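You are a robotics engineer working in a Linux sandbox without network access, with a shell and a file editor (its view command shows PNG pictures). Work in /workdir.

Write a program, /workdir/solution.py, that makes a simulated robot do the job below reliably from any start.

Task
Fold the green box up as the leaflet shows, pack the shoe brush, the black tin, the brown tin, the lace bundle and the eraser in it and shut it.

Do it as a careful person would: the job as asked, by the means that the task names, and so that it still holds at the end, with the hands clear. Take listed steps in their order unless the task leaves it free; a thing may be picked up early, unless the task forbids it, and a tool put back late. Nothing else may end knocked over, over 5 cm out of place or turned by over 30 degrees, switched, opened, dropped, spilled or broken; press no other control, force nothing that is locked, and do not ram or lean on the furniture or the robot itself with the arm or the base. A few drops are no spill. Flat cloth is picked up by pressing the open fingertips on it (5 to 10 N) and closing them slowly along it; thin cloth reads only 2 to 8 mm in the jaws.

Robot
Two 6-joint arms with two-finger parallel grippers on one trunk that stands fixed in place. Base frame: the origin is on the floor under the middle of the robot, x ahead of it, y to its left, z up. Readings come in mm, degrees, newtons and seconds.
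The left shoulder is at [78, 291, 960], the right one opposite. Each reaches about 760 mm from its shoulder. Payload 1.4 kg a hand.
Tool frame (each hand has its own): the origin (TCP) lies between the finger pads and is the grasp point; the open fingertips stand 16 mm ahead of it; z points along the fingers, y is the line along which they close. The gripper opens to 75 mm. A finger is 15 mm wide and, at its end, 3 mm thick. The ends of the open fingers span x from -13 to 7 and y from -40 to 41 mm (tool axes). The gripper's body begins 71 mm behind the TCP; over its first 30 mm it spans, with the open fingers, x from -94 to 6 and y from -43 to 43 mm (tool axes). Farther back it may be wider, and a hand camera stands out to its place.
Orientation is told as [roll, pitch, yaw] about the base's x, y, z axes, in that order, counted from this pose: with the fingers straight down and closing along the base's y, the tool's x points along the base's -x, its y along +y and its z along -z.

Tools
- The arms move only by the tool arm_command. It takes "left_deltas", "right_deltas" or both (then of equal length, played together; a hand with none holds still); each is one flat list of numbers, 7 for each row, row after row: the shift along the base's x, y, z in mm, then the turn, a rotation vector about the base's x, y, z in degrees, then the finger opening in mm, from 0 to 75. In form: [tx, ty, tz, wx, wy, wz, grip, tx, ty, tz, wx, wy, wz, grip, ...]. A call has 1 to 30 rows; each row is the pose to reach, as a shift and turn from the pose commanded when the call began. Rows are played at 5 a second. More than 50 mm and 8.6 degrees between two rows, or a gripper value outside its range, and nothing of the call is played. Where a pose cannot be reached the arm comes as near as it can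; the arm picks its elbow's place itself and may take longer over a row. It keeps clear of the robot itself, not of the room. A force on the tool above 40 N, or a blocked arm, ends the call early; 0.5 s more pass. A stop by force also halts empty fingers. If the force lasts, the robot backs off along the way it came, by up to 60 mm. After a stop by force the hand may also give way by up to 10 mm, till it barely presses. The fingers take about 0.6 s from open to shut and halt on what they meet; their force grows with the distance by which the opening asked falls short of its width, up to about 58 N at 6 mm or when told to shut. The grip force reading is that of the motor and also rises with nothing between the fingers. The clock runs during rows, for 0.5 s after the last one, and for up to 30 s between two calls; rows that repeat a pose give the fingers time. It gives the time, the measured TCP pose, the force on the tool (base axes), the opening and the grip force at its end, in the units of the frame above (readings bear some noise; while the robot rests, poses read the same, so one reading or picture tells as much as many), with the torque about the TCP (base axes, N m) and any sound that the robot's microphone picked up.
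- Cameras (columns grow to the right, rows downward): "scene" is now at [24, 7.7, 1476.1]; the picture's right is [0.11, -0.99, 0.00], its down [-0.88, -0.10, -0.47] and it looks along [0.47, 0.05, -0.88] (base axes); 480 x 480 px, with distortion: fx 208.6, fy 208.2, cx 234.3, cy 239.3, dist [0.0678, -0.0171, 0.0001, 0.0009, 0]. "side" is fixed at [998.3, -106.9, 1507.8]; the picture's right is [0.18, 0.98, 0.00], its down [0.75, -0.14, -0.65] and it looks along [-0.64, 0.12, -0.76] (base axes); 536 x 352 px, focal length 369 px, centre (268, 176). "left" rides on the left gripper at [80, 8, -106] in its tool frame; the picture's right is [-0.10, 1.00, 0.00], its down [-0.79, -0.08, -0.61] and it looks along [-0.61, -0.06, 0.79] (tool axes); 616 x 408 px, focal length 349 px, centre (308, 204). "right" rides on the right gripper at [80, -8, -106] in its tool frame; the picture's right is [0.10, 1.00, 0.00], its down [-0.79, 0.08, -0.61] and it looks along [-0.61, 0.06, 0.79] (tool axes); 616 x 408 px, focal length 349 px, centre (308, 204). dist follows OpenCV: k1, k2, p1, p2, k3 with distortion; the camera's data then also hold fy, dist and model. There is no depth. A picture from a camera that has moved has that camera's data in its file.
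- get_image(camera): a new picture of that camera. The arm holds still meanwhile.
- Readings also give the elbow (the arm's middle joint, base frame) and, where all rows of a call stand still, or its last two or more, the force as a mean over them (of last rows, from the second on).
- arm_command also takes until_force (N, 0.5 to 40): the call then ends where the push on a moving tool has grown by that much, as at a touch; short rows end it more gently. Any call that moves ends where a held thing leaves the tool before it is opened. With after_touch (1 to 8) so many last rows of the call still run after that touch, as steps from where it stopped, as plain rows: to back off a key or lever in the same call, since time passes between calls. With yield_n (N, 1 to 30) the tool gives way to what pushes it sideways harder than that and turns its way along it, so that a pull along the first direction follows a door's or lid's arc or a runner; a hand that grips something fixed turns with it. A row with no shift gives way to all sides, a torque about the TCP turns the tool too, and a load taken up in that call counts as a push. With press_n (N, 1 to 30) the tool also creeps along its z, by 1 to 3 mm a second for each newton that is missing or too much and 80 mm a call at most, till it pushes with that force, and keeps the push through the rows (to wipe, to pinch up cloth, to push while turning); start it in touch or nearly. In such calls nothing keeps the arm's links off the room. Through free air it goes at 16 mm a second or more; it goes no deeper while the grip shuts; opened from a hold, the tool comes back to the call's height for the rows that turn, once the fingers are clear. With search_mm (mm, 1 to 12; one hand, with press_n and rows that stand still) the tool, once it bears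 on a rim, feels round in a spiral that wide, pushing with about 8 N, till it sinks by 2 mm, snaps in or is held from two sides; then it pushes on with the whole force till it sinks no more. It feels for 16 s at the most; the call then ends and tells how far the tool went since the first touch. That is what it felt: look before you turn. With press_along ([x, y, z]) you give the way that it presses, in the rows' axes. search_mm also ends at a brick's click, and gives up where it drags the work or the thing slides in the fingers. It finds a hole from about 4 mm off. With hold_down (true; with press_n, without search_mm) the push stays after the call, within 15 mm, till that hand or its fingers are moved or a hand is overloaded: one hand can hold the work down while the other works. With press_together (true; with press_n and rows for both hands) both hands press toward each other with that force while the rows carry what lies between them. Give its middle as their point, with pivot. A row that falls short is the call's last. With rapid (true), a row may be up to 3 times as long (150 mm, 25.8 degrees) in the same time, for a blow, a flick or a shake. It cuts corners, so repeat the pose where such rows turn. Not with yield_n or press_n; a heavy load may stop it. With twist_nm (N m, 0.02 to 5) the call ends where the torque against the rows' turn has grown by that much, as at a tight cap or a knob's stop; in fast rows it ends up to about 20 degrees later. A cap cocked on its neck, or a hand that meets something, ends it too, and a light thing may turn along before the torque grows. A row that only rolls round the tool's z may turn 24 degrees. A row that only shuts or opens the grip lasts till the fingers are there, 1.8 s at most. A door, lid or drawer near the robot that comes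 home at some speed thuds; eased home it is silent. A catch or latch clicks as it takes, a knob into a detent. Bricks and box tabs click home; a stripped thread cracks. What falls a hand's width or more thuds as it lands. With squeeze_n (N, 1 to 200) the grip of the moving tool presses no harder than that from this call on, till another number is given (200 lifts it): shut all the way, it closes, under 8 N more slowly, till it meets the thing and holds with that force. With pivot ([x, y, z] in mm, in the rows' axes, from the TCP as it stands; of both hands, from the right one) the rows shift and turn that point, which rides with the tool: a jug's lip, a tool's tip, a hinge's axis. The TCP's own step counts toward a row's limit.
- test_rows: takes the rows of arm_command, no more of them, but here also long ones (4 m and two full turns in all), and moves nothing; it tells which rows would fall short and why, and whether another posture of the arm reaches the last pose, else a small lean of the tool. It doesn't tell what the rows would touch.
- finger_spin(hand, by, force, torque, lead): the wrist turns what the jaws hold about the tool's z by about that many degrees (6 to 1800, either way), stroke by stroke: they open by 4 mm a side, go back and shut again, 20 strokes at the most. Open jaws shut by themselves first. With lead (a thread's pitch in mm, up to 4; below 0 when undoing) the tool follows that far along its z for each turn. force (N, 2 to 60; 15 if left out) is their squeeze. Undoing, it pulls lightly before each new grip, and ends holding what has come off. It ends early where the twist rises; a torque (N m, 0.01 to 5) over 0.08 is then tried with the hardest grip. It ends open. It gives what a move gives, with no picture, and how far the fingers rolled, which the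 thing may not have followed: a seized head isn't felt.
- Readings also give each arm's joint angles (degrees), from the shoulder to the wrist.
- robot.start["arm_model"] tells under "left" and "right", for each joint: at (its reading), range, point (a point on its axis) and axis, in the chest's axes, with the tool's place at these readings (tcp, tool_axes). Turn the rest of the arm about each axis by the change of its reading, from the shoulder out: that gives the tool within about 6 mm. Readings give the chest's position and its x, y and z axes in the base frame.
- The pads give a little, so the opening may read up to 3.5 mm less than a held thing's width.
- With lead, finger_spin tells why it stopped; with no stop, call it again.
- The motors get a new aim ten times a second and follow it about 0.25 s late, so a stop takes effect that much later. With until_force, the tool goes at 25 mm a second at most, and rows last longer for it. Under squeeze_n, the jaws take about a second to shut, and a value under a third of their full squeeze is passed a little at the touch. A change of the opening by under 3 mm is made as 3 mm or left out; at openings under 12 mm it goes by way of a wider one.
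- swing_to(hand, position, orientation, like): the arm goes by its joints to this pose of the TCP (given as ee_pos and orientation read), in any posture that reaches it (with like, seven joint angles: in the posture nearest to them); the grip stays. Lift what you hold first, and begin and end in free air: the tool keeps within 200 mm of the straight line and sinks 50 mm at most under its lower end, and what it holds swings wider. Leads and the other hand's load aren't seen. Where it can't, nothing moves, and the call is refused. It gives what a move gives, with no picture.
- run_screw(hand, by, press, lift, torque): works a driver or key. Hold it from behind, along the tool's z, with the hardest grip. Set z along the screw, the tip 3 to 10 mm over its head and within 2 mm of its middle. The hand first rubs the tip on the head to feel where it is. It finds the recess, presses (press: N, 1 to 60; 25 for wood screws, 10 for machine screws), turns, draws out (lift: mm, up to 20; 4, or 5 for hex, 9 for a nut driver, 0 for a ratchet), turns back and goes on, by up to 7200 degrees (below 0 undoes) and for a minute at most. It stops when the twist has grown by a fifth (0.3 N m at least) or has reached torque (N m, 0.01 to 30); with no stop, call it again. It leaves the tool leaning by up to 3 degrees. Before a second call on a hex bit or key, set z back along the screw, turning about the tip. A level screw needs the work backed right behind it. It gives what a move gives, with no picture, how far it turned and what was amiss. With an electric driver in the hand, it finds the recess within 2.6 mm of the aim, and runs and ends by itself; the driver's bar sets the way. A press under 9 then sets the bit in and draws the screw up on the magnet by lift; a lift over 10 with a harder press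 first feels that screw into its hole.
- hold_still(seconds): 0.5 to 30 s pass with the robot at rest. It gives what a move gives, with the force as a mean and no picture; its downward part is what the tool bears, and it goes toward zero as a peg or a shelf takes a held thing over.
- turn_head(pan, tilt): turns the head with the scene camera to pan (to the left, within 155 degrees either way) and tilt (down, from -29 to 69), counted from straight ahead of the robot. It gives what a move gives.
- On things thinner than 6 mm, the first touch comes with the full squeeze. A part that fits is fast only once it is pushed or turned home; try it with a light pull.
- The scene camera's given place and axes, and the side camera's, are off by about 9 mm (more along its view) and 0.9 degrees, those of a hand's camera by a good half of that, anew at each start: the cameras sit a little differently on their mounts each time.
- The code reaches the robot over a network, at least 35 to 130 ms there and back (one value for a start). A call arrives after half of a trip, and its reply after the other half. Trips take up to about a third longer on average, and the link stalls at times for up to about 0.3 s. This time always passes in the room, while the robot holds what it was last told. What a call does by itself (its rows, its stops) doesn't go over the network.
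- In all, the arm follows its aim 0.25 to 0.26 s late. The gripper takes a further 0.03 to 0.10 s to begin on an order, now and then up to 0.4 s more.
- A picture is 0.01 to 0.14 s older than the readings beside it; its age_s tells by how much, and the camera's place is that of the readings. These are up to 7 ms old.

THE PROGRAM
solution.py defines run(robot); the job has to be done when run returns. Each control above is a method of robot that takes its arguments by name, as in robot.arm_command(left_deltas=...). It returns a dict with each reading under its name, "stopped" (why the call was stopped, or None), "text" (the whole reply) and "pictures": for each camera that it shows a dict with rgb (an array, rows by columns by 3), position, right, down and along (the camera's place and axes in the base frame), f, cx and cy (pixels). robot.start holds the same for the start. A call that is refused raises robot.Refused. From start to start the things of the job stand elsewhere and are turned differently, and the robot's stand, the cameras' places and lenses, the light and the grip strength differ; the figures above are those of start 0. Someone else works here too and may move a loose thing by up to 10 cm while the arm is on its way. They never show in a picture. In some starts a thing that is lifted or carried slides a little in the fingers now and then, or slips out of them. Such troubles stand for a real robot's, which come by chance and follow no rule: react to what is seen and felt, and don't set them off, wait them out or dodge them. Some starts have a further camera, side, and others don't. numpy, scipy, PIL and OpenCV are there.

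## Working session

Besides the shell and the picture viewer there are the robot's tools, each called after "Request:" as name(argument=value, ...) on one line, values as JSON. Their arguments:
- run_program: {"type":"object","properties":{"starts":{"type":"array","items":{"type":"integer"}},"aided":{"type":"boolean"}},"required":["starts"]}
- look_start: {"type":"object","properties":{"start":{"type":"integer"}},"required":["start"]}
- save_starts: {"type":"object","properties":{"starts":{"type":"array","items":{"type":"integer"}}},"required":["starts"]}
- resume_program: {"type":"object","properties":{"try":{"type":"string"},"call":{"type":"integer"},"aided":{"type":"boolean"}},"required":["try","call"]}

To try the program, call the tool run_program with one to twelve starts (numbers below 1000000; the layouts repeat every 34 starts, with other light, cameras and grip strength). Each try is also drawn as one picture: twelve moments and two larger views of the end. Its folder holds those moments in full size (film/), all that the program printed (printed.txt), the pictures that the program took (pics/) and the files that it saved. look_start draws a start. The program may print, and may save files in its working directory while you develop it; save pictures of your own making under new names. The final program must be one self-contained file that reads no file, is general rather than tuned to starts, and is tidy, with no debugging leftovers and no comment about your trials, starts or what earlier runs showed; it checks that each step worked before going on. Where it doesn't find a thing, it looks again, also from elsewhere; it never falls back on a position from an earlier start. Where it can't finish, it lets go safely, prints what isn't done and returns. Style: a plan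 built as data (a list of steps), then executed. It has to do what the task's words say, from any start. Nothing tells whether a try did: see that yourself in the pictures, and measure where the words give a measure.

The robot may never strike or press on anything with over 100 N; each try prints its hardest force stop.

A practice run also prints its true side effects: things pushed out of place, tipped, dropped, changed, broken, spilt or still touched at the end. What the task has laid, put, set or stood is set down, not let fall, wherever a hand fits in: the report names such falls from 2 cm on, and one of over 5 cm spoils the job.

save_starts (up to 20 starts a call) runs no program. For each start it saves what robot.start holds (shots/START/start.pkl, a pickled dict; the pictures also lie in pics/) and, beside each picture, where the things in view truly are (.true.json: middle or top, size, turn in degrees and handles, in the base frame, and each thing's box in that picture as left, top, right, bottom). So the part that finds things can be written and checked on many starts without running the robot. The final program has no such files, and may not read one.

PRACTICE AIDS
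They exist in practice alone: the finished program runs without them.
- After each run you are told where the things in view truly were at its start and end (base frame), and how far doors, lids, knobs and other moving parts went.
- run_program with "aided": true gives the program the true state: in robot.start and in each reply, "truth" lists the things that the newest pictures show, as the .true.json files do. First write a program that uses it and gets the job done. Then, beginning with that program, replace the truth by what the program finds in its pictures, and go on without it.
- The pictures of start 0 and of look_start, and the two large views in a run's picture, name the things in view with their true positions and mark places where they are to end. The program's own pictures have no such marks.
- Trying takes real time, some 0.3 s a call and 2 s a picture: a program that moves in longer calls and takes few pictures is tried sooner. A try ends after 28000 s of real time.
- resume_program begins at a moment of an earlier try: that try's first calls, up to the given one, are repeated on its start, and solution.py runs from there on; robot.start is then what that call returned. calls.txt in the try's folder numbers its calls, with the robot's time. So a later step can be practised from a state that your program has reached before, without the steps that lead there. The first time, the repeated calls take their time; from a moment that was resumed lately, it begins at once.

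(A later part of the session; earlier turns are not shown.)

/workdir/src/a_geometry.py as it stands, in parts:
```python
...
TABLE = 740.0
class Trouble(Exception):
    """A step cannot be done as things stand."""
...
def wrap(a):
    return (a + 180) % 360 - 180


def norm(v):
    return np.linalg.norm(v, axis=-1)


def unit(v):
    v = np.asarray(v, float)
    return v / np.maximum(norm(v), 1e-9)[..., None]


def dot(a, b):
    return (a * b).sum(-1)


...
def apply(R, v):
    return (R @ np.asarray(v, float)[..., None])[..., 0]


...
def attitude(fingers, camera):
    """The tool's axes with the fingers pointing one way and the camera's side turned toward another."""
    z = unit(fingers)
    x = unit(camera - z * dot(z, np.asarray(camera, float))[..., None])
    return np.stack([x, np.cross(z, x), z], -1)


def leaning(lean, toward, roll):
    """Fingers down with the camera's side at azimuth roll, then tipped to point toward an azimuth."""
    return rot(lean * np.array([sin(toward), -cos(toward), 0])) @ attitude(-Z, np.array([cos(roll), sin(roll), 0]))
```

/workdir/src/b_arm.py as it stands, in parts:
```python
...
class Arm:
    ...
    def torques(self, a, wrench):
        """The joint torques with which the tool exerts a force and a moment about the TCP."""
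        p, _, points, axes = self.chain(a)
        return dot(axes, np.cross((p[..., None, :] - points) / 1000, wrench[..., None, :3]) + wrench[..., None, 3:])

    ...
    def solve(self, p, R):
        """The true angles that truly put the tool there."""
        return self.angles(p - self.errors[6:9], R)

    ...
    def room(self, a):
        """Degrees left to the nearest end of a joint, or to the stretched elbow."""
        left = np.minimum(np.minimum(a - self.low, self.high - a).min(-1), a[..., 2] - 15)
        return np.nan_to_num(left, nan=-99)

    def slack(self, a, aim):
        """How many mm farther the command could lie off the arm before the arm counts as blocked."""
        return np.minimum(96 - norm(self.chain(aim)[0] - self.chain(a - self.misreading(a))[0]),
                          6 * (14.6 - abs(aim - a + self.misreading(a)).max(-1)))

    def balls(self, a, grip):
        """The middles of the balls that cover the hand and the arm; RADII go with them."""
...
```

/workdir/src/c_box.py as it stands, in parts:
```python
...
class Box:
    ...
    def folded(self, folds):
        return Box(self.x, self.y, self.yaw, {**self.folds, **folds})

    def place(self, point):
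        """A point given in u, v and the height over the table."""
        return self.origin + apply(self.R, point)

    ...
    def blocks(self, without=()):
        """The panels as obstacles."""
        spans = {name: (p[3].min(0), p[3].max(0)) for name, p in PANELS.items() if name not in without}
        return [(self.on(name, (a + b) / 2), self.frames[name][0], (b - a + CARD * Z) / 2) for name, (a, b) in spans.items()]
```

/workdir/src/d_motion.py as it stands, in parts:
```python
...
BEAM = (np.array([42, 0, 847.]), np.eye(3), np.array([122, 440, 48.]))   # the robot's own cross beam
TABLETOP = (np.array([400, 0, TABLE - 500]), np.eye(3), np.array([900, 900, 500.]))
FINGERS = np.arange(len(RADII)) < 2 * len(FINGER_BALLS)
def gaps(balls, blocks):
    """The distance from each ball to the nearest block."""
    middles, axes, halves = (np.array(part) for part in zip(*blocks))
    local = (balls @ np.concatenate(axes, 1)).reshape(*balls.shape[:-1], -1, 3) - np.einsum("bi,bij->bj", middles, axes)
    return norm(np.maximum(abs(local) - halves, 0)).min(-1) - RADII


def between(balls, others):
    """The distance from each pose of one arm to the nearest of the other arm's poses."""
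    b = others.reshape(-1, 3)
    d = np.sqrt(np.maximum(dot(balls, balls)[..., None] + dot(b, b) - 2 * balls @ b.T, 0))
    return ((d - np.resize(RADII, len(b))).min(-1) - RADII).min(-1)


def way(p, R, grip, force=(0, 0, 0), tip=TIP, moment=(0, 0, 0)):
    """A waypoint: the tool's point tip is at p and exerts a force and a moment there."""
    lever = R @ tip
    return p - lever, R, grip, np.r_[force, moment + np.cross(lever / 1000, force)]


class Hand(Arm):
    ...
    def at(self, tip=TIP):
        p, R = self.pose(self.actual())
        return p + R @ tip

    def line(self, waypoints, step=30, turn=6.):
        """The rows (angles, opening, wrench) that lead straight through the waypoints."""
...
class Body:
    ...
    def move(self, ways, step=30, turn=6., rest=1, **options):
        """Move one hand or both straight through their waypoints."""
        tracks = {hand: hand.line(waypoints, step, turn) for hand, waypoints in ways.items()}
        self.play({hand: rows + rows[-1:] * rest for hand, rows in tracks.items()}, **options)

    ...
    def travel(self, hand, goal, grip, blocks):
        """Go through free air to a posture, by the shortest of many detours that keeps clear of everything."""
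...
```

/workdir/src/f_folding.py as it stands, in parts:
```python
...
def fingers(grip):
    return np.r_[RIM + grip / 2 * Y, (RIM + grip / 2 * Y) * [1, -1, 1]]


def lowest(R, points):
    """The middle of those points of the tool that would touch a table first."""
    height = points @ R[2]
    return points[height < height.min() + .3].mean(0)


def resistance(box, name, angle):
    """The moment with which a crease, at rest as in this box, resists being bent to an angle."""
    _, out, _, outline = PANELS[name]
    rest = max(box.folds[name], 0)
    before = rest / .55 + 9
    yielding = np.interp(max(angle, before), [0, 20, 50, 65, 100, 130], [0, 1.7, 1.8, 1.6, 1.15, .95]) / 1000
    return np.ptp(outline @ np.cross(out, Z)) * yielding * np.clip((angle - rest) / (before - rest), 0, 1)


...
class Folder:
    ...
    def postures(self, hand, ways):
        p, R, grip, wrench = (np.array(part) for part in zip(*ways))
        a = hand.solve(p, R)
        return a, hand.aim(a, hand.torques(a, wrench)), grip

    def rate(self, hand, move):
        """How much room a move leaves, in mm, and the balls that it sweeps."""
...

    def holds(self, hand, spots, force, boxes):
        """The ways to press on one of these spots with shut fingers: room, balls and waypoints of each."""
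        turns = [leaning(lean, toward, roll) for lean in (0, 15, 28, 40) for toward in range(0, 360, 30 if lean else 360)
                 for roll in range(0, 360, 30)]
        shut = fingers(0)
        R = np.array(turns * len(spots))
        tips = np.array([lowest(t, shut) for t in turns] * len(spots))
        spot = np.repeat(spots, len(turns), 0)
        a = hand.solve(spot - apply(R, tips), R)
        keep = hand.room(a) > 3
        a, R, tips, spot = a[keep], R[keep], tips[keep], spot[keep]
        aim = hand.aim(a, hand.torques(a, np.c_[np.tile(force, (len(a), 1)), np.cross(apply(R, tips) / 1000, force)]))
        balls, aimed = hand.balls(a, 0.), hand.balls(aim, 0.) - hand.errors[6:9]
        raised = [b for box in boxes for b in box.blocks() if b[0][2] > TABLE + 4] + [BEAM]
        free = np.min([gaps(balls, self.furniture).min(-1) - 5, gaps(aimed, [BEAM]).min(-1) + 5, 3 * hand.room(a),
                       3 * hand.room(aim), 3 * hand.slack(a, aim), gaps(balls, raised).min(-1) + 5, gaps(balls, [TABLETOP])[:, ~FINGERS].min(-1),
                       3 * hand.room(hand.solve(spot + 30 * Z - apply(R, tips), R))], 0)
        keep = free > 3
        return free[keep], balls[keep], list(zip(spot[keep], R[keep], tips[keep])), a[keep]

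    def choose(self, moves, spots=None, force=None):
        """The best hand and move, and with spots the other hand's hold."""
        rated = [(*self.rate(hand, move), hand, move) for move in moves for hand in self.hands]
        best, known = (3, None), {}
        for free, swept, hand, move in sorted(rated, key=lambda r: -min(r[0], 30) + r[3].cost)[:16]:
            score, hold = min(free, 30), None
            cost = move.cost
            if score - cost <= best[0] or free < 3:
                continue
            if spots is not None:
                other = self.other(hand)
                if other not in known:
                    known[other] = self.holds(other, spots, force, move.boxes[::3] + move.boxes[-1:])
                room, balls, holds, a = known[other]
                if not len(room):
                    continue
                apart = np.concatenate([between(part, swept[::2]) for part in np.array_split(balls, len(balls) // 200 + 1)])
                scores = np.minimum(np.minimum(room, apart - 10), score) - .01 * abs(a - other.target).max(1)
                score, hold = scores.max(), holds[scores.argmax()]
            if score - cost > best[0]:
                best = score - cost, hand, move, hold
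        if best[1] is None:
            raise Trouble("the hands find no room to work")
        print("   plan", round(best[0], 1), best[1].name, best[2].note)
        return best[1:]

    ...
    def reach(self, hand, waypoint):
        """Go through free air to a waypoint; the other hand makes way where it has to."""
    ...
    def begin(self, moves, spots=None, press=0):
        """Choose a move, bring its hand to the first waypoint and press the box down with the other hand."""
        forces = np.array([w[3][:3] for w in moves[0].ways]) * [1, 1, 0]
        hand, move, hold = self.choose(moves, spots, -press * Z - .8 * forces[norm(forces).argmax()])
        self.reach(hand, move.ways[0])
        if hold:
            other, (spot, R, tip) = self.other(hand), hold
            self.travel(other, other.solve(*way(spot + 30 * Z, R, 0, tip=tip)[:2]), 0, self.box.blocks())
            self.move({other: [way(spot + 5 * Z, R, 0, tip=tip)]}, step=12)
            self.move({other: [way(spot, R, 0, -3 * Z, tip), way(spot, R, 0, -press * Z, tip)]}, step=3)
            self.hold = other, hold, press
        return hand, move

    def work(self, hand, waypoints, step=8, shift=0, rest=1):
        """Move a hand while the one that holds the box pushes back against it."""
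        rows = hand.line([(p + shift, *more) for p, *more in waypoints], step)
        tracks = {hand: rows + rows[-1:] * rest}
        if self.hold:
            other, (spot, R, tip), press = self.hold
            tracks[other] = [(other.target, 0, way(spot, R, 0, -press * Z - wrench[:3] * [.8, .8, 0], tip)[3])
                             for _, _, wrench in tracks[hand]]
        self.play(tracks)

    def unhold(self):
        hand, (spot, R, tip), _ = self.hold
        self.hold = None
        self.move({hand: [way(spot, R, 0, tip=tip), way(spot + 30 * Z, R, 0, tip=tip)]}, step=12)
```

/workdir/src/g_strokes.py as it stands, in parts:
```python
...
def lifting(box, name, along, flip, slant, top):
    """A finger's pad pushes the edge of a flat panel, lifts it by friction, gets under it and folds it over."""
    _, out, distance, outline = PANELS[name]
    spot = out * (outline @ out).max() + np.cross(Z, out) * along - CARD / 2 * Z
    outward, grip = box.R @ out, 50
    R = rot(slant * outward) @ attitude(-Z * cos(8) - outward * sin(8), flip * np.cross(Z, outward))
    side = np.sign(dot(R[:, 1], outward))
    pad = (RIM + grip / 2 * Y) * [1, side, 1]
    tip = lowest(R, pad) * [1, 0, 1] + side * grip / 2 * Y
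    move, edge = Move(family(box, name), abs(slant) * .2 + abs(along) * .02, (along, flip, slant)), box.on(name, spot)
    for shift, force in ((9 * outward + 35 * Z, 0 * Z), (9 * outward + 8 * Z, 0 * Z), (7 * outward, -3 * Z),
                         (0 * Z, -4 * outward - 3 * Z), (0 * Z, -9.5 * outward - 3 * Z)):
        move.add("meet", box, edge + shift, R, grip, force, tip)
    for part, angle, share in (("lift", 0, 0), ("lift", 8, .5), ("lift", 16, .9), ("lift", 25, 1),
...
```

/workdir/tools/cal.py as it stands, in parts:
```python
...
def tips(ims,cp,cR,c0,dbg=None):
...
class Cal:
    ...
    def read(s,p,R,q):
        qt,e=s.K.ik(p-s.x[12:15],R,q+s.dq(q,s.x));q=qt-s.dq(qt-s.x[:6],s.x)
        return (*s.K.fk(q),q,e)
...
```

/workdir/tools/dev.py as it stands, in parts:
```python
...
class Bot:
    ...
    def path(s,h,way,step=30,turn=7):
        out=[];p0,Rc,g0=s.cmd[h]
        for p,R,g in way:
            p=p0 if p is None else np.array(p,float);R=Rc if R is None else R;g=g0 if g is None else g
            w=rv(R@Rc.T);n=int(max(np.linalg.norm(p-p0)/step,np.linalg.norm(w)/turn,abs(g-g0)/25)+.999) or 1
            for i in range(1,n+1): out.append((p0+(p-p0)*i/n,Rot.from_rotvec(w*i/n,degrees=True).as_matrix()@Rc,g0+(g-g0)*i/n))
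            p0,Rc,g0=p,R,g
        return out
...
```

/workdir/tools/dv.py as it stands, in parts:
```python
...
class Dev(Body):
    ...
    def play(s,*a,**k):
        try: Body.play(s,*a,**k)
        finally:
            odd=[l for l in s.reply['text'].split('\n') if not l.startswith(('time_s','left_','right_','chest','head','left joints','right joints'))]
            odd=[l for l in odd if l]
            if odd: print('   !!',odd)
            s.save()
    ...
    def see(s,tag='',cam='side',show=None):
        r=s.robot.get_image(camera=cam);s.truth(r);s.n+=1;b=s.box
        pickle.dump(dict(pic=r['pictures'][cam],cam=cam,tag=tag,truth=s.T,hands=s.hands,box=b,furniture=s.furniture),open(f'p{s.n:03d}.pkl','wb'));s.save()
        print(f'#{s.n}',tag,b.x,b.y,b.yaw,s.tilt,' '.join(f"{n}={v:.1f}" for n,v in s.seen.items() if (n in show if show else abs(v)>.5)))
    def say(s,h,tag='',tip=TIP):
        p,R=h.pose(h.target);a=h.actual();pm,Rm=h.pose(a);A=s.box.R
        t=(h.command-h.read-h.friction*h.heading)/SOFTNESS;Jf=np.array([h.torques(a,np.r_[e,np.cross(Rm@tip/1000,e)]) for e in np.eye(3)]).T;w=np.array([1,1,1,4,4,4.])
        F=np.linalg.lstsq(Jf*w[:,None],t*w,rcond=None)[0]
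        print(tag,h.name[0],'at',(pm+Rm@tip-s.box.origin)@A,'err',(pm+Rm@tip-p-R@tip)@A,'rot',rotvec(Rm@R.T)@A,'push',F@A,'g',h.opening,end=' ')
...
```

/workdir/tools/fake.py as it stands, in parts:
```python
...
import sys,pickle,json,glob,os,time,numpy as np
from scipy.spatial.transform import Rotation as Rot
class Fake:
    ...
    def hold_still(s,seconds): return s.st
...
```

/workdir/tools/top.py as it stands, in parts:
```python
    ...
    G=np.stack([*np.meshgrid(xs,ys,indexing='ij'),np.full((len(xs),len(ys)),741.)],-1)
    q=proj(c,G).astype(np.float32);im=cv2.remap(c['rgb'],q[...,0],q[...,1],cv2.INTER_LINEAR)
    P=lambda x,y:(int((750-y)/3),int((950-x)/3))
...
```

View /workdir/v/a.png

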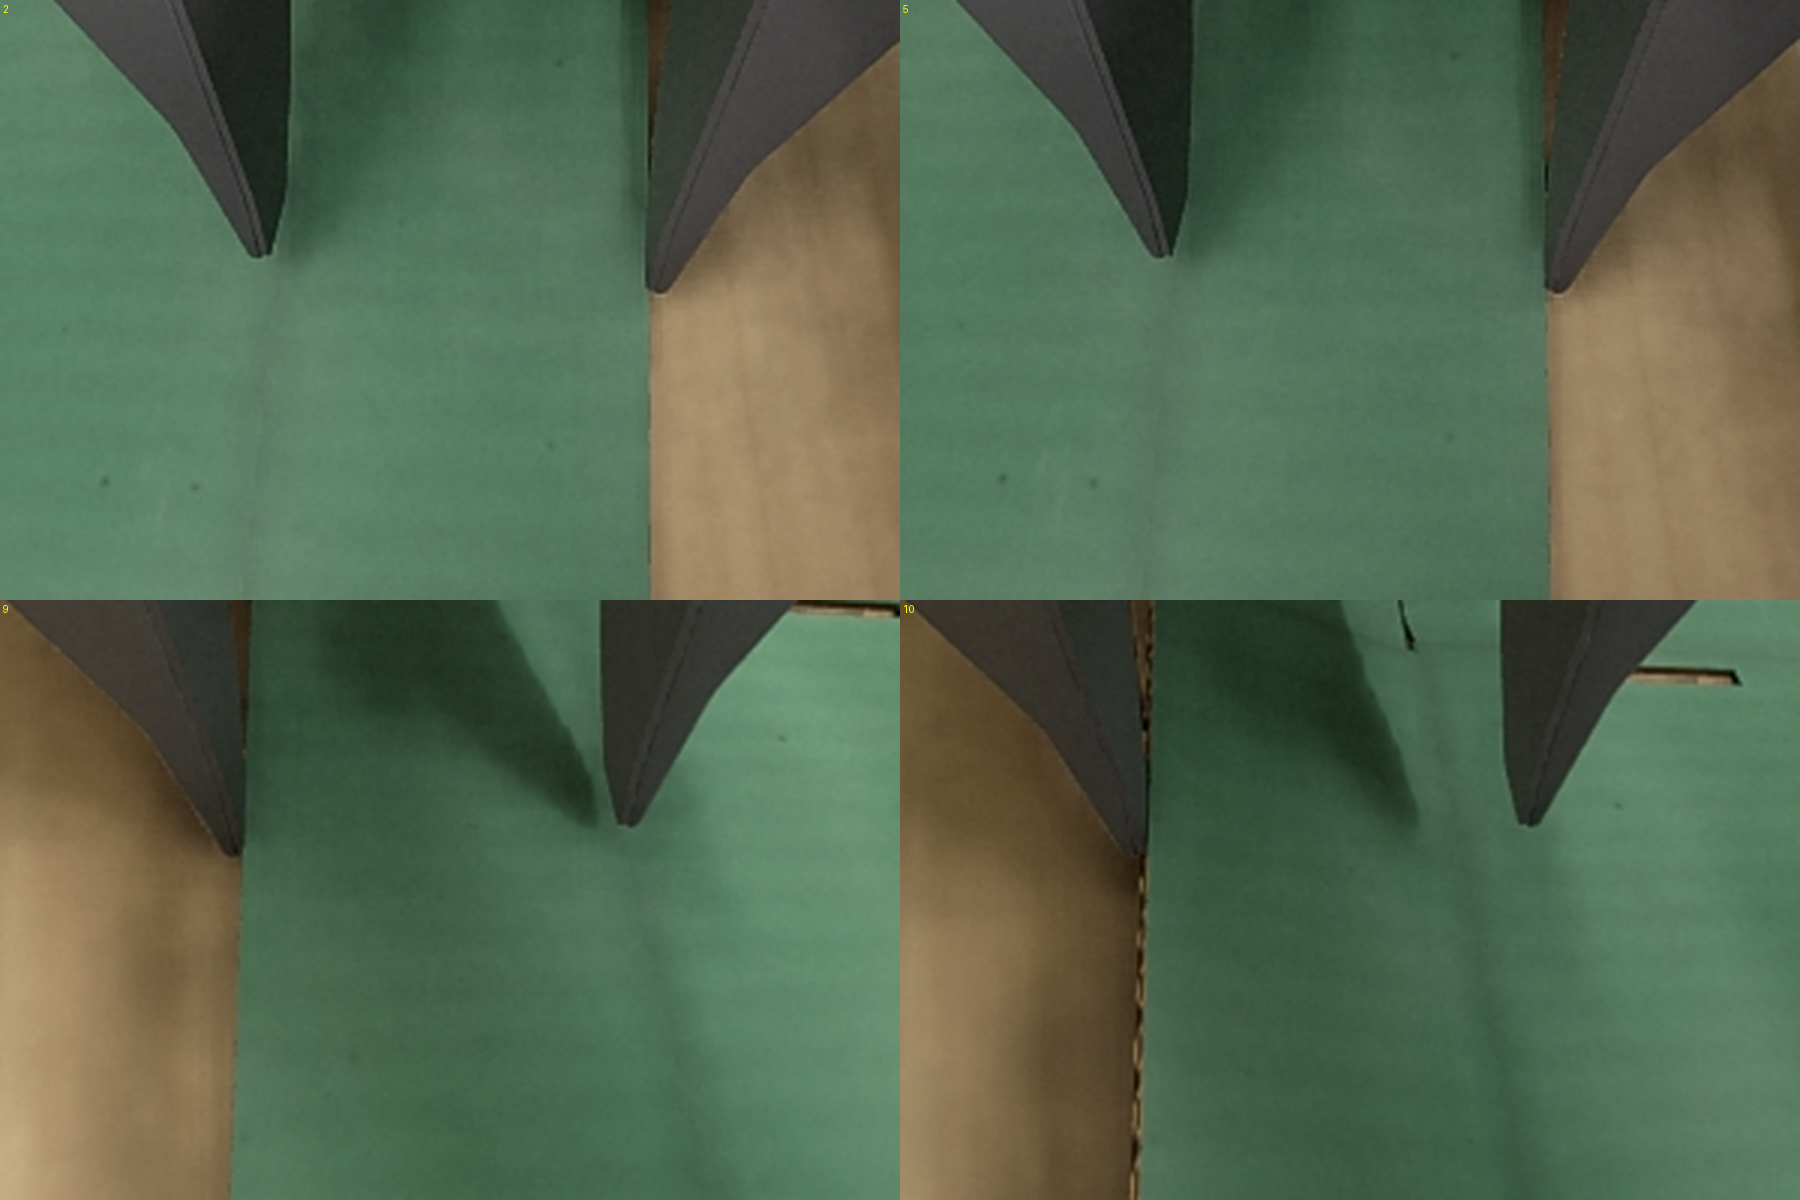

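```bash
cd /workdir; cat > solution.py <<'E'
import sys;sys.path.insert(0,'/workdir/tools')
from dv import *
class D(Dev,Folder): pass
def run(robot):
    B=D(robot,12);box=B.box;name='right';out=X;outward=box.R@X;spot=np.array([154.4,-60,-1.5]);edge=box.on(name,spot);g=50
    h,m=B.begin([lifting(box,name,-60,1,0,100)],box.place([(-u,v,3) for u in(30,60) for v in(-30,0,30)]),16)
    for flip in(1,-1):
      for lean,slant in((8,0),(2,0),(16,0),(8,10),(8,20),(8,32),(8,-8),(8,-16)):
        R=rot(-slant*outward)@attitude(-Z*cos(lean)-outward*sin(lean),flip*np.cross(Z,outward));side=np.sign(dot(R[:,1],outward))
        tip=lowest(R,(RIM+g/2*Y)*[1,side,1])*[1,0,1]+side*g/2*Y
        w=way(edge+9*outward+25*Z,R,g,tip=tip);a=h.solve(*way(edge,R,g,tip=tip)[:2])
        if h.room(a)<3: continue
        try: B.travel(h,h.solve(*w[:2]),g,box.blocks())
        except Trouble: continue
        B.work(h,[way(edge+8*outward+6*Z,R,g,tip=tip),way(edge+7*outward,R,g,-3*Z,tip),way(edge,R,g,-3*outward-3*Z,tip)]);e=h.at(tip)-edge;res=[]
        for th in(2,4,5.5,7,8.5):
            b=box.folded({name:th});p=b.on(name,spot)
            B.work(h,[way(p+e*Z,R,g,-3*outward+.28*th*Z,tip)]);d=(h.at(tip)-edge-e)@box.R;res.append(round(float(d[2]),1) if d[0]>-3 else 'slip')
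            if res[-1]=='slip': break
        print(flip,lean,slant,'low x',round(tip[0],1),'touch',e@box.R,res)
        B.work(h,[way(h.at(tip)+3*Z,R,g,tip=tip),w])
    B.see()
E
python3 tools/fake.py 12 | cut -c1-60
```

```text
   plan 28.3 left (-60, 1, 0)
1 8 0 low x 0.2 touch [-24.2   4.   -9.4] [-3.8, 5.8, 11.6, 
1 2 0 low x 0.2 touch [-22.9   5.7 -10.3] [-4.8, 4.9, 10.4, 
1 16 0 low x 0.2 touch [-22.7   2.6  -8. ] [-1.9, 7.8, 14.0,
1 8 10 low x 6.5 touch [-24.2   9.3  -9.8] [-4.8, 4.8, 10.1,
1 8 20 low x 6.5 touch [-26.9  13.4 -11.5] [-6.0, 3.8, 8.3, 
1 8 32 low x 6.5 touch [-28.9  17.5 -14.6] [-7.1, 3.0, 6.5, 
1 8 -8 low x -6.0 touch [-21.7   1.   -9.5] [-3.0, 6.7, 13.0
#1  339.0 81.0 39.0 (0, 741.0) 
rows 464 cpu 1.1446294784545898
```

```bash
cd /workdir; cat > solution.py <<'E'
import sys;sys.path.insert(0,'/workdir/tools')
from dv import *
class D(Dev,Folder): pass
def run(robot):
  B=D(robot,12);box=B.box
  for name,s,flip,al,sl0 in(('right',1,1,-60,0),('left',-1,-1,70,-20)):
    outward=s*box.R@X;spot=np.array([s*154.4,al*s,-1.5]);edge=box.on(name,spot);g=50
    h,m=B.begin([lifting(box,name,al,flip,sl0,100)],box.place([(-u*s,v,3) for u in(30,60) for v in(-30,0,30)]),16)
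    for lean,slant in((8,0),(2,0),(16,0),(8,10),(8,20),(8,32),(8,-8),(8,-20)):
        R=rot(-s*slant*outward)@attitude(-Z*cos(lean)-outward*sin(lean),flip*np.cross(Z,outward));side=np.sign(dot(R[:,1],outward))
        tip=lowest(R,(RIM+g/2*Y)*[1,side,1])*[1,0,1]+side*g/2*Y
        w=way(edge+9*outward+25*Z,R,g,tip=tip);a=h.solve(*way(edge,R,g,tip=tip)[:2])
        if h.room(a)<3 or gaps(h.balls(a,g),[BEAM]).min()<10: continue
        try: B.travel(h,h.solve(*w[:2]),g,box.blocks())
        except Trouble: continue
        B.work(h,[way(edge+8*outward+6*Z,R,g,tip=tip),way(edge+7*outward,R,g,-3*Z,tip),way(edge,R,g,-3*outward-3*Z,tip)]);e=h.at(tip)-edge;res=[]
        for th in(2,4,5.5,7,8.5):
            b=box.folded({name:th});p=b.on(name,spot)
            B.work(h,[way(p+e*Z,R,g,-3*outward+.28*th*Z,tip)]);d=(h.at(tip)-edge-e)@box.R;res.append(round(float(d[2]),1) if s*d[0]>-3 else 'slip')
            if res[-1]=='slip': break
        print(name,lean,slant,'low x',round(tip[0],1),'touch',e@box.R,res)
        B.work(h,[way(h.at(tip)+3*Z,R,g,tip=tip),w])
    B.unhold();B.see()
E
python3 tools/fake.py 12 | cut -c1-40
```

```text
   plan 28.3 left (-60, 1, 0)
right 8 0 low x 0.2 touch [-24.2   4.   
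right 2 0 low x 0.2 touch [-22.9   5.7 -
right 16 0 low x 0.2 touch [-22.7   2.6 
right 8 10 low x 6.5 touch [-24.2   9.3 
right 8 20 low x 6.5 touch [-26.9  13.4 
right 8 32 low x 6.5 touch [-28.9  17.5 
right 8 -8 low x -6.0 touch [-21.7   1. 
#1  339.0 81.0 39.0 (0, 741.0) 
   plan 13.1 right (70, -1, -20)
left 8 0 low x 0.2 touch [23.4 -2.8  0.7
left 2 0 low x 0.2 touch [24.8 -2.2 -1. 
left 16 0 low x 0.2 touch [20.2 -3.1  2.
left 8 10 low x 6.5 touch [24.1 -1.3  1.
left 8 -8 low x -6.0 touch [22.3 -4.2  0
left 8 -20 low x -6.0 touch [20.7 -5.6 -
#2  339.0 81.0 39.0 (0, 741.0) 
rows 818 cpu 2.4517576694488525
```

Request:
run_program(starts=[12], aided=true)

```text
start 12: the program crashed; ended at 84 s after 51 calls; force stops 0; side effects: none; picture: runs/029_start12/film.png
truly, at the start (base frame, mm): green box middle [339.0, 81.0, 741.0], turned 39.0 degrees; shoe brush middle [586.0, -159.0, 760.0], turned -49.0 degrees; green box inside top [338.0, 82.0, 743.0], turned 39.0 degrees; black tin middle [628.0, -63.0, 759.0], turned -49.0 degrees; brown tin middle [687.0, -131.0, 759.0], turned -49.0 degrees; lace bundle middle [484.0, -194.0, 758.0], turned -49.0 degrees; eraser middle [548.0, -268.0, 759.0], turned -49.0 degrees; green box left side middle [239.0, 0.0, 741.0], turned to 0.0 degrees (shut 90.0, open 0.0); green box back wall middle [264.0, 173.0, 741.0], turned to -0.0 degrees (shut 90.0, open 0.0); green box left back ear middle [165.0, 92.0, 741.0], turned to 0.0 degrees (shut 90.0, open 0.0); green box left front ear middle [313.0, -91.0, 741.0], turned to -0.0 degrees (shut 90.0, open 0.0); green box front wall middle [413.0, -11.0, 741.0], turned to -0.0 degrees (shut 90.0, open 0.0); green box right side middle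 [438.0, 161.0, 741.0], turned to 0.0 degrees (shut 90.0, open 0.0); green box right back ear middle [364.0, 253.0, 741.0], turned to 0.0 degrees (shut 90.0, open 0.0); green box lid middle [193.0, 261.0, 741.0], turned to 0.0 degrees (shut 90.0, open 0.0); green box wall top middle [432.0, -34.0, 741.0], turned to -0.0 degrees (shut 90.0, open 0.0)
truly, at the end (base frame, mm): green box middle [339.0, 81.0, 741.0], turned 39.0 degrees; shoe brush middle [586.0, -159.0, 760.0], turned -49.0 degrees; green box inside top [338.0, 82.0, 743.0], turned 39.0 degrees; black tin middle [628.0, -63.0, 759.0], turned -49.0 degrees; brown tin middle [687.0, -131.0, 759.0], turned -49.0 degrees; lace bundle middle [484.0, -194.0, 758.0], turned -49.0 degrees; eraser middle [548.0, -268.0, 759.0], turned -49.0 degrees; green box left side middle [239.0, 1.0, 742.0], turned to 0.1 degrees (shut 90.0, open 0.0); green box right side middle [439.0, 161.0, 742.0], turned to 0.6 degrees (shut 90.0, open 0.0); green box right front ear middle [512.0, 70.0, 742.0], turned to -0.0 degrees (shut 90.0, open 0.0); green box left front ear middle [313.0, -91.0, 742.0], turned to 0.0 degrees (shut 90.0, open 0.0); green box left back ear middle [165.0, 92.0, 742.0], turned to 0.1 degrees (shut 90.0, open 0.0); green box front wall middle [413.0, -11.0, 742.0], turned to 0.0 degrees (shut 90.0, open 0.0); green box back wall middle [265.0, 173.0, 742.0], turned to 0.0 degrees (shut 90.0, open 0.0); green box wall top middle [432.0, -34.0, 742.0], turned to -0.0 degrees (shut 90.0, open 0.0); green box right back ear middle [365.0, 253.0, 742.0], turned to 0.1 degrees (shut 90.0, open 0.0)
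truly, parts that move: green box left side turns from 90 (shut) to 0 (open) degrees: 0 at the start, 0 to 0.1 on the way, 0.1 at the end; green box back wall turns from 90 (shut) to 0 (open) degrees: -0 at the start, -0 to 0.1 on the way, 0 at the end; green box left back ear turns from 90 (shut) to 0 (open) degrees: 0 at the start, 0 to 0.1 on the way, 0.1 at the end; green box left front ear turns from 90 (shut) to 0 (open) degrees: -0 at the start, -0 to -0 on the way, 0 at the end; green box front wall turns from 90 (shut) to 0 (open) degrees: -0 at the start, -0 to -0 on the way, 0 at the end; green box right side turns from 90 (shut) to 0 (open) degrees: 0 at the start, 0 to 4.7 on the way, 0.6 at the end; green box right back ear turns from 90 (shut) to 0 (open) degrees: 0 at the start, 0 to 0.1 on the way, 0.1 at the end; green box lid turns from 90 (shut) to 0 (open) degrees: 0 at the start, 0 to 0 on the way, 0 at the end
   plan 28.3 left (-60, 1, 0)
right 8 0 low x 0.2 touch [-0.3  0.9 -0.3] [4.4, 4.5, 5.6, 'slip']
right 2 0 low x 0.2 touch [-0.9  2.3  0.1] [1.9, 3.7, 'slip']
right 16 0 low x 0.2 touch [0.6 1.7 0.3] [0.9, 4.0, 'slip']
right 8 10 low x 6.5 touch [-0.8  3.4 -0.4] [1.9, 3.0, 5.4, 'slip']
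right 8 20 low x 6.5 touch [-0.8  2.6 -0.1] [1.2, 4.0, 4.7, 'slip']
right 8 32 low x 6.5 touch [-0.9  3.3  0. ] [0.7, 2.1, 3.6, 6.0, 'slip']
   !! ['the left forearm leant on something, up to 5 N']
   !! ['the left forearm leant on something, up to 6 N']
right 8 -8 low x -6.0 touch [ 1.2 -0.6 -0.2] [2.7, 'slip']
   !! ['right hand out of reach, approached as far as the arm can: row 9 (row 9: the arm would meet the other arm; short by 10.0 mm and 0.0 degrees)']
Traceback (most recent call last):
  File "solution.py", line 23, in run
    B.unhold();B.see()
    ~~~~~~~~^^
  File "/workdir/src/f_folding.py", line 185, in unhold
    self.move({hand: [way(spot, R, 0, tip=tip), way(spot + 30 * Z, R, 0, tip=tip)]}, step=12)
    ~~~~~~~~~^^^^^^^^^^^^^^^^^^^^^^^^^^^^^^^^^^^^^^^^^^^^^^^^^^^^^^^^^^^^^^^^^^^^^^^^^^^^^^^^
  File "/workdir/src/d_motion.py", line 125, in move
    self.play({hand: rows + rows[-1:] * rest for hand, rows in tracks.items()}, **options)
    ~~~~~~~~~^^^^^^^^^^^^^^^^^^^^^^^^^^^^^^^^^^^^^^^^^^^^^^^^^^^^^^^^^^^^^^^^^^^^^^^^^^^^^
  File "/workdir/tools/dv.py", line 27, in play
    try: Body.play(s,*a,**k)
         ~~~~~~~~~^^^^^^^^^^
  File "/workdir/src/d_motion.py", line 120, in play
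    raise Trouble(f"a move was cut short: {self.reply['stopped'] or short[0]}")
dv.Trouble: a move was cut short: right hand out of reach, approached as far as the arm can: row 9 (row 9: the arm would meet the other arm; short by 10.0 mm and 0.0 degrees)
```

```bash
cd /workdir; python3 - <<'E'
s=open('src/g_strokes.py').read()
s=s.replace("R = rot(slant * outward) @","R = rot(-flip * slant * outward) @")
open('src/g_strokes.py','w').write(s)
E
cat > solution.py <<'E'
import sys;sys.path.insert(0,'/workdir/tools')
from dv import *
class D(Dev,Folder): pass
def run(robot):
    B=D(robot,12);B.see()
    for name,s in(('left',-1),('right',1)):
        moves=[lifting(B.box,name,v,f,sl,155) for v in(-70,-35,0,35,70) for f in(1,-1) for sl in(0,12,24,36)]
        h,m=B.begin(moves,B.box.place([(-s*u,v,3) for u in(0,40) for v in(-50,0,50)]),22);shift=0
        print(B.box.R.T@(B.hold[1][0]-B.box.origin),m.tips['meet'])
        for part,step in(('meet',8),('lift',4),('ease',6),('under',8),('fold',6)):
            B.work(h,m.parts[part],step,shift);B.say(h,part,m.tips[part]);B.see('',h.name,[name])
            if part=='meet': shift=h.at(0*Z)-m.parts[part][-1][0];shift=shift*Z;print(shift)
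        robot.hold_still(seconds=8);B.see('waited','side')
        B.work(h,m.parts['leave'],10,shift);B.unhold();B.see('end')
E
python3 tools/fake.py 12 | grep -E 'plan|rows|Err|Trou|^\['
```

```text
Traceback (most recent call last):
  File "/workdir/tools/fake.py", line 24, in <module>
    r=Fake(int(sys.argv[1]));t=time.time();g['run'](r);print('rows',r.rows,'cpu',time.time()-t)
                                           ~~~~~~~~^^^
  File "<string>", line 8, in run
  File "/workdir/src/f_folding.py", line 162, in begin
    hand, move, hold = self.choose(moves, spots, -press * Z - .8 * forces[norm(forces).argmax()])
                       ~~~~~~~~~~~^^^^^^^^^^^^^^^^^^^^^^^^^^^^^^^^^^^^^^^^^^^^^^^^^^^^^^^^^^^^^^^
  File "/workdir/src/f_folding.py", line 140, in choose
    raise Trouble("the hands find no room to work")
dv.Trouble: the hands find no room to work
```

```bash
cd /workdir; cat > /tmp/a.py <<'E'
import sys;sys.path.insert(0,'/workdir/tools')
from dv import *
from fake import Fake
class D(Dev,Folder): pass
B=D(Fake(12),12)
def why(B,h,m):
    a,aim,grip=B.postures(h,m.ways);balls,aimed=h.balls(a,grip),h.balls(aim,grip)-h.errors[6:9]
    return dict(room=round(min(h.room(a).min(),h.room(aim).min())),furn=gaps(balls,B.furniture).min().round(),aimbeam=gaps(aimed,[BEAM]).min().round(),slack=h.slack(a,aim).min().round(),at=h.slack(a,aim).argmin())
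for h in B.hands:
  for v in(0,35,70):
    for f in(1,-1):
      for sl in(0,24):
        m=lifting(B.box,'left',v,f,sl,155);print(h.name,v,f,sl,round(B.rate(h,m)[0]),{k:float(x) for k,x in why(B,h,m).items()})
E
python3 /tmp/a.py 2>&1 | grep -v Warn
```

```text
left 0 1 0 -99 {'room': -62.0, 'furn': -20.0, 'aimbeam': -29.0, 'slack': 25.0, 'at': 8.0}
left 0 1 24 -99 {'room': -62.0, 'furn': -18.0, 'aimbeam': -20.0, 'slack': 24.0, 'at': 8.0}
left 0 -1 0 -27 {'room': 36.0, 'furn': -22.0, 'aimbeam': -22.0, 'slack': 23.0, 'at': 8.0}
left 0 -1 24 -27 {'room': 40.0, 'furn': -22.0, 'aimbeam': -22.0, 'slack': 23.0, 'at': 8.0}
left 35 1 0 -99 {'room': -62.0, 'furn': -14.0, 'aimbeam': -20.0, 'slack': 24.0, 'at': 8.0}
left 35 1 24 -99 {'room': -62.0, 'furn': 4.0, 'aimbeam': -14.0, 'slack': 24.0, 'at': 8.0}
left 35 -1 0 -16 {'room': 31.0, 'furn': -2.0, 'aimbeam': -21.0, 'slack': 23.0, 'at': 8.0}
left 35 -1 24 -27 {'room': 49.0, 'furn': -22.0, 'aimbeam': -22.0, 'slack': 23.0, 'at': 8.0}
left 70 1 0 -99 {'room': -62.0, 'furn': 8.0, 'aimbeam': -11.0, 'slack': 24.0, 'at': 8.0}
left 70 1 24 -99 {'room': -62.0, 'furn': 26.0, 'aimbeam': 8.0, 'slack': 23.0, 'at': 8.0}
left 70 -1 0 6 {'room': 26.0, 'furn': 20.0, 'aimbeam': 1.0, 'slack': 23.0, 'at': 8.0}
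left 70 -1 24 -17 {'room': 58.0, 'furn': -6.0, 'aimbeam': -22.0, 'slack': 22.0, 'at': 8.0}
right 0 1 0 -25 {'room': 49.0, 'furn': -20.0, 'aimbeam': -20.0, 'slack': 4.0, 'at': 8.0}
right 0 1 24 -33 {'room': 44.0, 'furn': -18.0, 'aimbeam': -18.0, 'slack': -12.0, 'at': 7.0}
right 0 -1 0 -29 {'room': 10.0, 'furn': -22.0, 'aimbeam': -22.0, 'slack': -11.0, 'at': 8.0}
right 0 -1 24 -99 {'room': -2.0, 'furn': -22.0, 'aimbeam': -22.0, 'slack': -1.0, 'at': 8.0}
right 35 1 0 -19 {'room': 46.0, 'furn': -14.0, 'aimbeam': -16.0, 'slack': 0.0, 'at': 8.0}
right 35 1 24 -37 {'room': 40.0, 'furn': 4.0, 'aimbeam': 2.0, 'slack': -13.0, 'at': 8.0}
right 35 -1 0 -32 {'room': 16.0, 'furn': -2.0, 'aimbeam': -2.0, 'slack': -12.0, 'at': 8.0}
right 35 -1 24 -27 {'room': 4.0, 'furn': -22.0, 'aimbeam': -22.0, 'slack': -5.0, 'at': 8.0}
right 70 1 0 -8 {'room': 42.0, 'furn': 8.0, 'aimbeam': 6.0, 'slack': -4.0, 'at': 8.0}
right 70 1 24 -38 {'room': 34.0, 'furn': 26.0, 'aimbeam': 24.0, 'slack': -14.0, 'at': 8.0}
right 70 -1 0 -31 {'room': 22.0, 'furn': 20.0, 'aimbeam': 21.0, 'slack': -11.0, 'at': 8.0}
right 70 -1 24 -22 {'room': 11.0, 'furn': -6.0, 'aimbeam': -5.0, 'slack': -8.0, 'at': 8.0}
```

```bash
cd /workdir; python3 - <<'E'
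s=open('src/f_folding.py').read()
a=s.index('    def holds(');b=s.index('    def choose(')
s=s[:a]+'''    def holds(self, hand, spots, force, boxes):
        """The ways to press with shut fingers on one of these spots of the box, wherever these boxes stand."""
        which, turn = np.divmod(np.arange(len(spots) * len(PRESSES)), len(PRESSES))
        free, swept = np.full(len(which), 30.), np.zeros((len(which), 0, len(RADII), 3))
        for _, group in itertools.groupby(boxes, lambda box: (box.x, box.y, box.yaw)):
            group = list(group)
            raised = [b for box in group for b in box.blocks() if b[0][2] > TABLE + 4] + [BEAM]
            R, lever = PRESSES[turn], apply(PRESSES, PRESS_TIPS)[turn]
            p = group[0].place(spots)[which] - lever
            a = hand.solve(p, R)
            free = np.minimum(free, 3 * np.minimum(hand.room(a), hand.room(hand.solve(p + 30 * Z, R))))
            which, turn, free, swept, a, lever = (part[free > 8] for part in (which, turn, free, swept, a, lever))
            aim = hand.aim(a, hand.torques(a, np.c_[np.tile(force, (len(a), 1)), np.cross(lever / 1000, force)]))
            balls, aimed = hand.balls(a, 0.), hand.balls(aim, 0.) - hand.errors[6:9]
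            free = np.min([free, gaps(balls, self.furniture).min(-1) - 5, gaps(aimed, [BEAM]).min(-1) + 5,
                           3 * hand.room(aim), 3 * hand.slack(a, aim), gaps(balls, raised).min(-1) + 5,
                           gaps(balls, [TABLETOP])[:, ~FINGERS].min(-1)], 0)
            swept = np.concatenate([swept, balls[:, None]], 1)
            which, turn, free, swept, a = (part[free > 3] for part in (which, turn, free, swept, a))
        return free - .01 * abs(a - hand.target).max(1, initial=0), swept, np.array(spots, float)[which], turn

'''+s[b:]
s=s.replace('''                room, balls, holds, a = known[other]
                if not len(room):
                    continue
                apart = np.concatenate([between(part, swept[::2]) for part in np.array_split(balls, len(balls) // 200 + 1)])
                scores = np.minimum(np.minimum(room, apart - 10), score) - .01 * abs(a - other.target).max(1)
                score, hold = scores.max(), holds[scores.argmax()]
''','''                room, balls, spot, turn = known[other]
                if not len(room):
                    continue
                scores = np.minimum(room, between(balls[:, 0], swept[::2]) - 15)
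                score, hold = min(score, scores.max()), (spot[scores.argmax()], turn[scores.argmax()])
''')
s=s.replace('''def resistance(''','''PRESSES = np.array([leaning(lean, toward, roll) for lean in (0, 15, 28, 40)
                    for toward in range(0, 360, 30 if lean else 360) for roll in range(0, 360, 30)])
PRESS_TIPS = np.array([lowest(R, fingers(0)) for R in PRESSES])


def pressing(box, hold, force=(0, 0, 0), height=0):
    """The waypoint at which shut fingers press on a spot of the box, or hover over it."""
    spot, turn = hold
    return way(box.place(spot) + height * Z, PRESSES[turn], 0, force, PRESS_TIPS[turn])


def resistance(''')
a=s.index('        if hold:\n')
s=s[:a]+'''        if hold:
            other = self.other(hand)
            self.travel(other, other.solve(*pressing(self.box, hold, height=30)[:2]), 0, self.box.blocks())
            self.press({other: hold}, press)
            self.hold = other, hold, press
        return hand, move

    def press(self, holds, force):
        self.move({hand: [pressing(self.box, hold, height=5)] for hand, hold in holds.items()}, step=12)
        self.move({hand: [pressing(self.box, hold, -f * Z) for f in (3, force)] for hand, hold in holds.items()}, step=3)

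    def lift_off(self, holds):
        self.move({hand: [pressing(self.box, hold, height=h) for h in (0, 30)] for hand, hold in holds.items()}, step=12)

    def work(self, hand, waypoints, step=8, shift=0, rest=1):
        """Move a hand while the one that holds the box pushes back against it."""
        rows = hand.line([(p + shift, *more) for p, *more in waypoints], step)
        tracks = {hand: rows + rows[-1:] * rest}
        if self.hold:
            other, hold, press = self.hold
            tracks[other] = [(other.target, 0, pressing(self.box, hold, -press * Z - wrench[:3] * [.8, .8, 0])[3])
                             for _, _, wrench in tracks[hand]]
        self.play(tracks)

    def unhold(self):
        (hand, hold, _), self.hold = self.hold, None
        self.lift_off({hand: hold})

    def slide(self, x, y, yaw):
        """Slide the box over the table with a fingertip of each hand."""
        box = self.box
        change = np.array([x - box.x, y - box.y, wrap(yaw - box.yaw)])
        count = int(max(norm(change[:2]) / 10, abs(change[2]) / 3)) + 2
        boxes = [Box(*([box.x, box.y, box.yaw] + change * t), box.folds) for t in np.linspace(0, 1, count)]
        spots = [(u, v, CARD) for u in (-60, 60) for v in (-55, 60)]
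        spots += [(u, v, CARD) for u in (-60, 60) for v, name in ((-170, "front"), (200, "back")) if box.folds[name] < 2]
        (room, balls, spot, turn), (room2, balls2, spot2, turn2) = (
            self.holds(hand, spots, -10 * Z + 4 * unit(change * [1, 1, 0]), [boxes[0], boxes[count // 2], boxes[-1]])
            for hand in self.hands)
        best = 3, None
        for i in np.random.default_rng(0).permutation(len(room))[:60 if len(room2) else 0]:
            apart = np.min([between(balls2[:, k], balls[i, k]) for k in range(3)], 0)
            scores = np.minimum(np.minimum(room2, apart - 15), room[i]) * np.minimum(norm(spot2 - spot[i]) / 230, 1)
            if scores.max() > best[0]:
                best = scores.max(), {self.left: (spot[i], turn[i]), self.right: (spot2[scores.argmax()], turn2[scores.argmax()])}
        holds = best[1]
        if not holds:
            raise Trouble("the hands cannot slide the box there")
        for hand, hold in holds.items():
            self.reach(hand, pressing(box, hold, height=30))
        self.press(holds, 10)
        self.move({hand: [pressing(b, hold, -10 * Z + 4.6 * unit(b.place(hold[0]) - a.place(hold[0])))
                          for a, b in zip(boxes, boxes[1:])] for hand, hold in holds.items()}, step=12, rest=2)
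        self.box = boxes[-1]
        self.lift_off(holds)
'''
open('src/f_folding.py','w').write(s)
s=open('src/d_motion.py').read()
s=s.replace('''    b = others.reshape(-1, 3)
    d = np.sqrt(np.maximum(dot(balls, balls)[..., None] + dot(b, b) - 2 * balls @ b.T, 0))
    return ((d - np.resize(RADII, len(b))).min(-1) - RADII).min(-1)''','''    b = others.reshape(-1, 3).astype(np.float32)
    nearest = [(cdist(part.reshape(-1, 3), b) - np.resize(RADII, len(b))).min(-1).reshape(len(part), -1)
               for part in np.array_split(balls, len(balls) // 100 + 1)]
    return (np.concatenate(nearest) - RADII).min(-1)''').replace('.astype(np.float32)','')
open('src/d_motion.py','w').write(s)
s=open('src/a_geometry.py').read()
s=s.replace('from scipy.spatial.transform','from scipy.spatial.distance import cdist\nfrom scipy.spatial.transform')
open('src/a_geometry.py','w').write(s)
E
cat > solution.py <<'E'
import sys;sys.path.insert(0,'/workdir/tools')
from dv import *
class D(Dev,Folder): pass
def side(B,name,s):
        moves=[lifting(B.box,name,v,f,sl,155) for v in(-70,-35,0,35,70) for f in(1,-1) for sl in(0,12,24,36)]
        h,m=B.begin(moves,[(-s*u,v,3) for u in(0,40) for v in(-50,0,50)],22);shift=0
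        print(B.hold[1][0],m.tips['meet'])
        for part,step in(('meet',8),('lift',4),('ease',6),('under',8),('fold',6)):
            B.work(h,m.parts[part],step,shift);B.say(h,part,m.tips[part]);B.see('',h.name,[name])
            if part=='meet': shift=h.at(0*Z)-m.parts[part][-1][0];shift=shift*Z
        robot=B.robot;robot.hold_still(seconds=8);B.see('waited','side')
        B.work(h,m.parts['leave'],10,shift);B.unhold();B.see('end')
def run(robot):
    B=D(robot,12);B.see()
    side(B,'right',1)
    B.slide(385,110,42);b=B.box;B.see()
    if robot.__class__.__name__=='Fake': B.box=b.folded({'right':83})
    side(B,'left',-1)
E
python3 tools/fake.py 12 2>&1| grep -E 'plan|rows|Err|Trou|^\[|File'
```

```text
   plan 27.9 left (70, 1, 0)
[-40. -50.   3.] [ 0.2 25.  16. ]
  File "/workdir/tools/fake.py", line 24, in <module>
    r=Fake(int(sys.argv[1]));t=time.time();g['run'](r);print('rows',r.rows,'cpu',time.time()-t)
  File "<string>", line 18, in run
  File "<string>", line 6, in side
  File "/workdir/src/f_folding.py", line 173, in begin
  File "/workdir/src/f_folding.py", line 151, in choose
    raise Trouble("the hands find no room to work")
dv.Trouble: the hands find no room to work
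```

```bash
cd /workdir; cat > tools/why.py <<'E'
from dv import *
def why(B,h,m):
    a,aim,grip=B.postures(h,m.ways)
    if h.room(a).min()<-50: return 'unreachable'
    balls,aimed=h.balls(a,grip),h.balls(aim,grip)-h.errors[6:9]
    g1=np.array([gaps(b,x.blocks()+[TABLETOP])[~FINGERS].min() for b,x in zip(balls,m.boxes)]);g2=np.array([gaps(b,x.blocks(m.touches))[FINGERS].min() for b,x in zip(balls,m.boxes)])
    return 'room %.0f furn %.0f aimbeam %.0f slack %.0f@%d body %.0f@%d fing %.0f@%d'%(min(h.room(a).min(),h.room(aim).min()),gaps(balls,B.furniture).min(),gaps(aimed,[BEAM]).min(),h.slack(a,aim).min(),h.slack(a,aim).argmin(),g1.min(),g1.argmin(),g2.min(),g2.argmin())
def explain(B,moves,spots=None,force=None,n=4):
    for h in B.hands:
        R=sorted([(*B.rate(h,m),m) for m in moves],key=lambda r:-r[0])[:n]
        if spots is not None: H=B.holds(B.other(h),spots,force,moves[0].boxes[::3])
        for f,sw,m in R:
            t=''
            if spots is not None and sw is not None and len(H[0]):
                ap=between(H[1][:,0],sw[::2]);i=np.minimum(H[0],ap-15).argmax();t=f'| holds {len(ap)} room {H[0][i]:.0f} apart {ap[i]:.0f} {H[2][i]}'
            print(h.name,m.note,round(f),why(B,h,m),t)
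E
cat > /tmp/a.py <<'E'
import sys;sys.path.insert(0,'/workdir/tools')
from why import *
from fake import Fake
class D(Dev,Folder): pass
B=D(Fake(12),12)
for pose in((385,110,42),(385,110,25),(385,110,60)):
    B.box=Box(*pose,{'right':83});print(pose)
    moves=[lifting(B.box,'left',v,f,sl,155) for v in(-70,-35,0,35,70) for f in(1,-1) for sl in(0,12,24,36)]
    explain(B,moves,[(u,v,3) for u in(0,40) for v in(-50,0,50)],-22*Z-7.6*B.box.R@X,3)
E
python3 /tmp/a.py 2>&1 | grep -v Warn
```

```text
(385, 110, 42)
left (35, -1, 0) 35 room 31 furn 47 aimbeam 30 slack 22@8 body 50@19 fing 39@3 
left (70, -1, 0) 29 room 25 furn 60 aimbeam 53 slack 22@8 body 50@19 fing 17@3 
left (70, -1, 24) 29 room 62 furn 43 aimbeam 26 slack 22@8 body 48@19 fing 17@3 
right (35, -1, 36) 4 room 6 furn 9 aimbeam 9 slack 2@8 body 21@18 fing 53@3 | holds 540 room 9 apart 25 [ 40. -50.   3.]
right (70, -1, 36) 0 room 13 furn 33 aimbeam 33 slack -1@8 body 20@19 fing 20@3 | holds 540 room 17 apart 27 [ 0. 50.  3.]
right (0, 1, 0) -1 room 44 furn 13 aimbeam 11 slack -1@7 body 50@19 fing 60@3 | holds 540 room 18 apart 34 [ 40. -50.   3.]
(385, 110, 25)
left (70, -1, 0) 29 room 34 furn 49 aimbeam 31 slack 22@8 body 50@19 fing 17@3 
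left (70, -1, 12) 27 room 51 furn 41 aimbeam 23 slack 22@8 body 51@19 fing 15@3 
left (35, -1, 0) 21 room 39 furn 34 aimbeam 16 slack 22@8 body 50@19 fing 39@3 
right (70, 1, 0) 26 room 45 furn 31 aimbeam 29 slack 8@8 body 50@19 fing 18@3 | holds 461 room 10 apart 34 [40. 50.  3.]
right (35, 1, 0) 11 room 42 furn 16 aimbeam 14 slack 12@8 body 50@19 fing 52@3 | holds 461 room 8 apart 21 [40.  0.  3.]
right (35, 1, 12) 6 room 52 furn 20 aimbeam 18 slack 1@7 body 51@19 fing 49@15 | holds 461 room 10 apart 30 [40. 50.  3.]
(385, 110, 60)
left (35, -1, 0) 51 room 22 furn 58 aimbeam 58 slack 26@8 body 50@19 fing 39@3 
left (35, -1, 12) 46 room 40 furn 58 aimbeam 41 slack 26@8 body 51@19 fing 44@3 
left (0, -1, 0) 33 room 28 furn 44 aimbeam 28 slack 26@8 body 50@19 fing 60@3 
right (0, 1, 36) 15 room 6 furn 61 aimbeam 60 slack 4@8 body 21@18 fing 65@15 | holds 660 room 13 apart 30 [40. 50.  3.]
right (70, -1, 0) 12 room 37 furn 61 aimbeam 60 slack 3@7 body 50@19 fing 17@3 | holds 660 room 28 apart 41 [40. 50.  3.]
right (-35, 1, 36) 4 room 12 furn 56 aimbeam 54 slack 0@8 body 21@18 fing 53@3 | holds 660 room 18 apart 32 [  0. -50.   3.]
```

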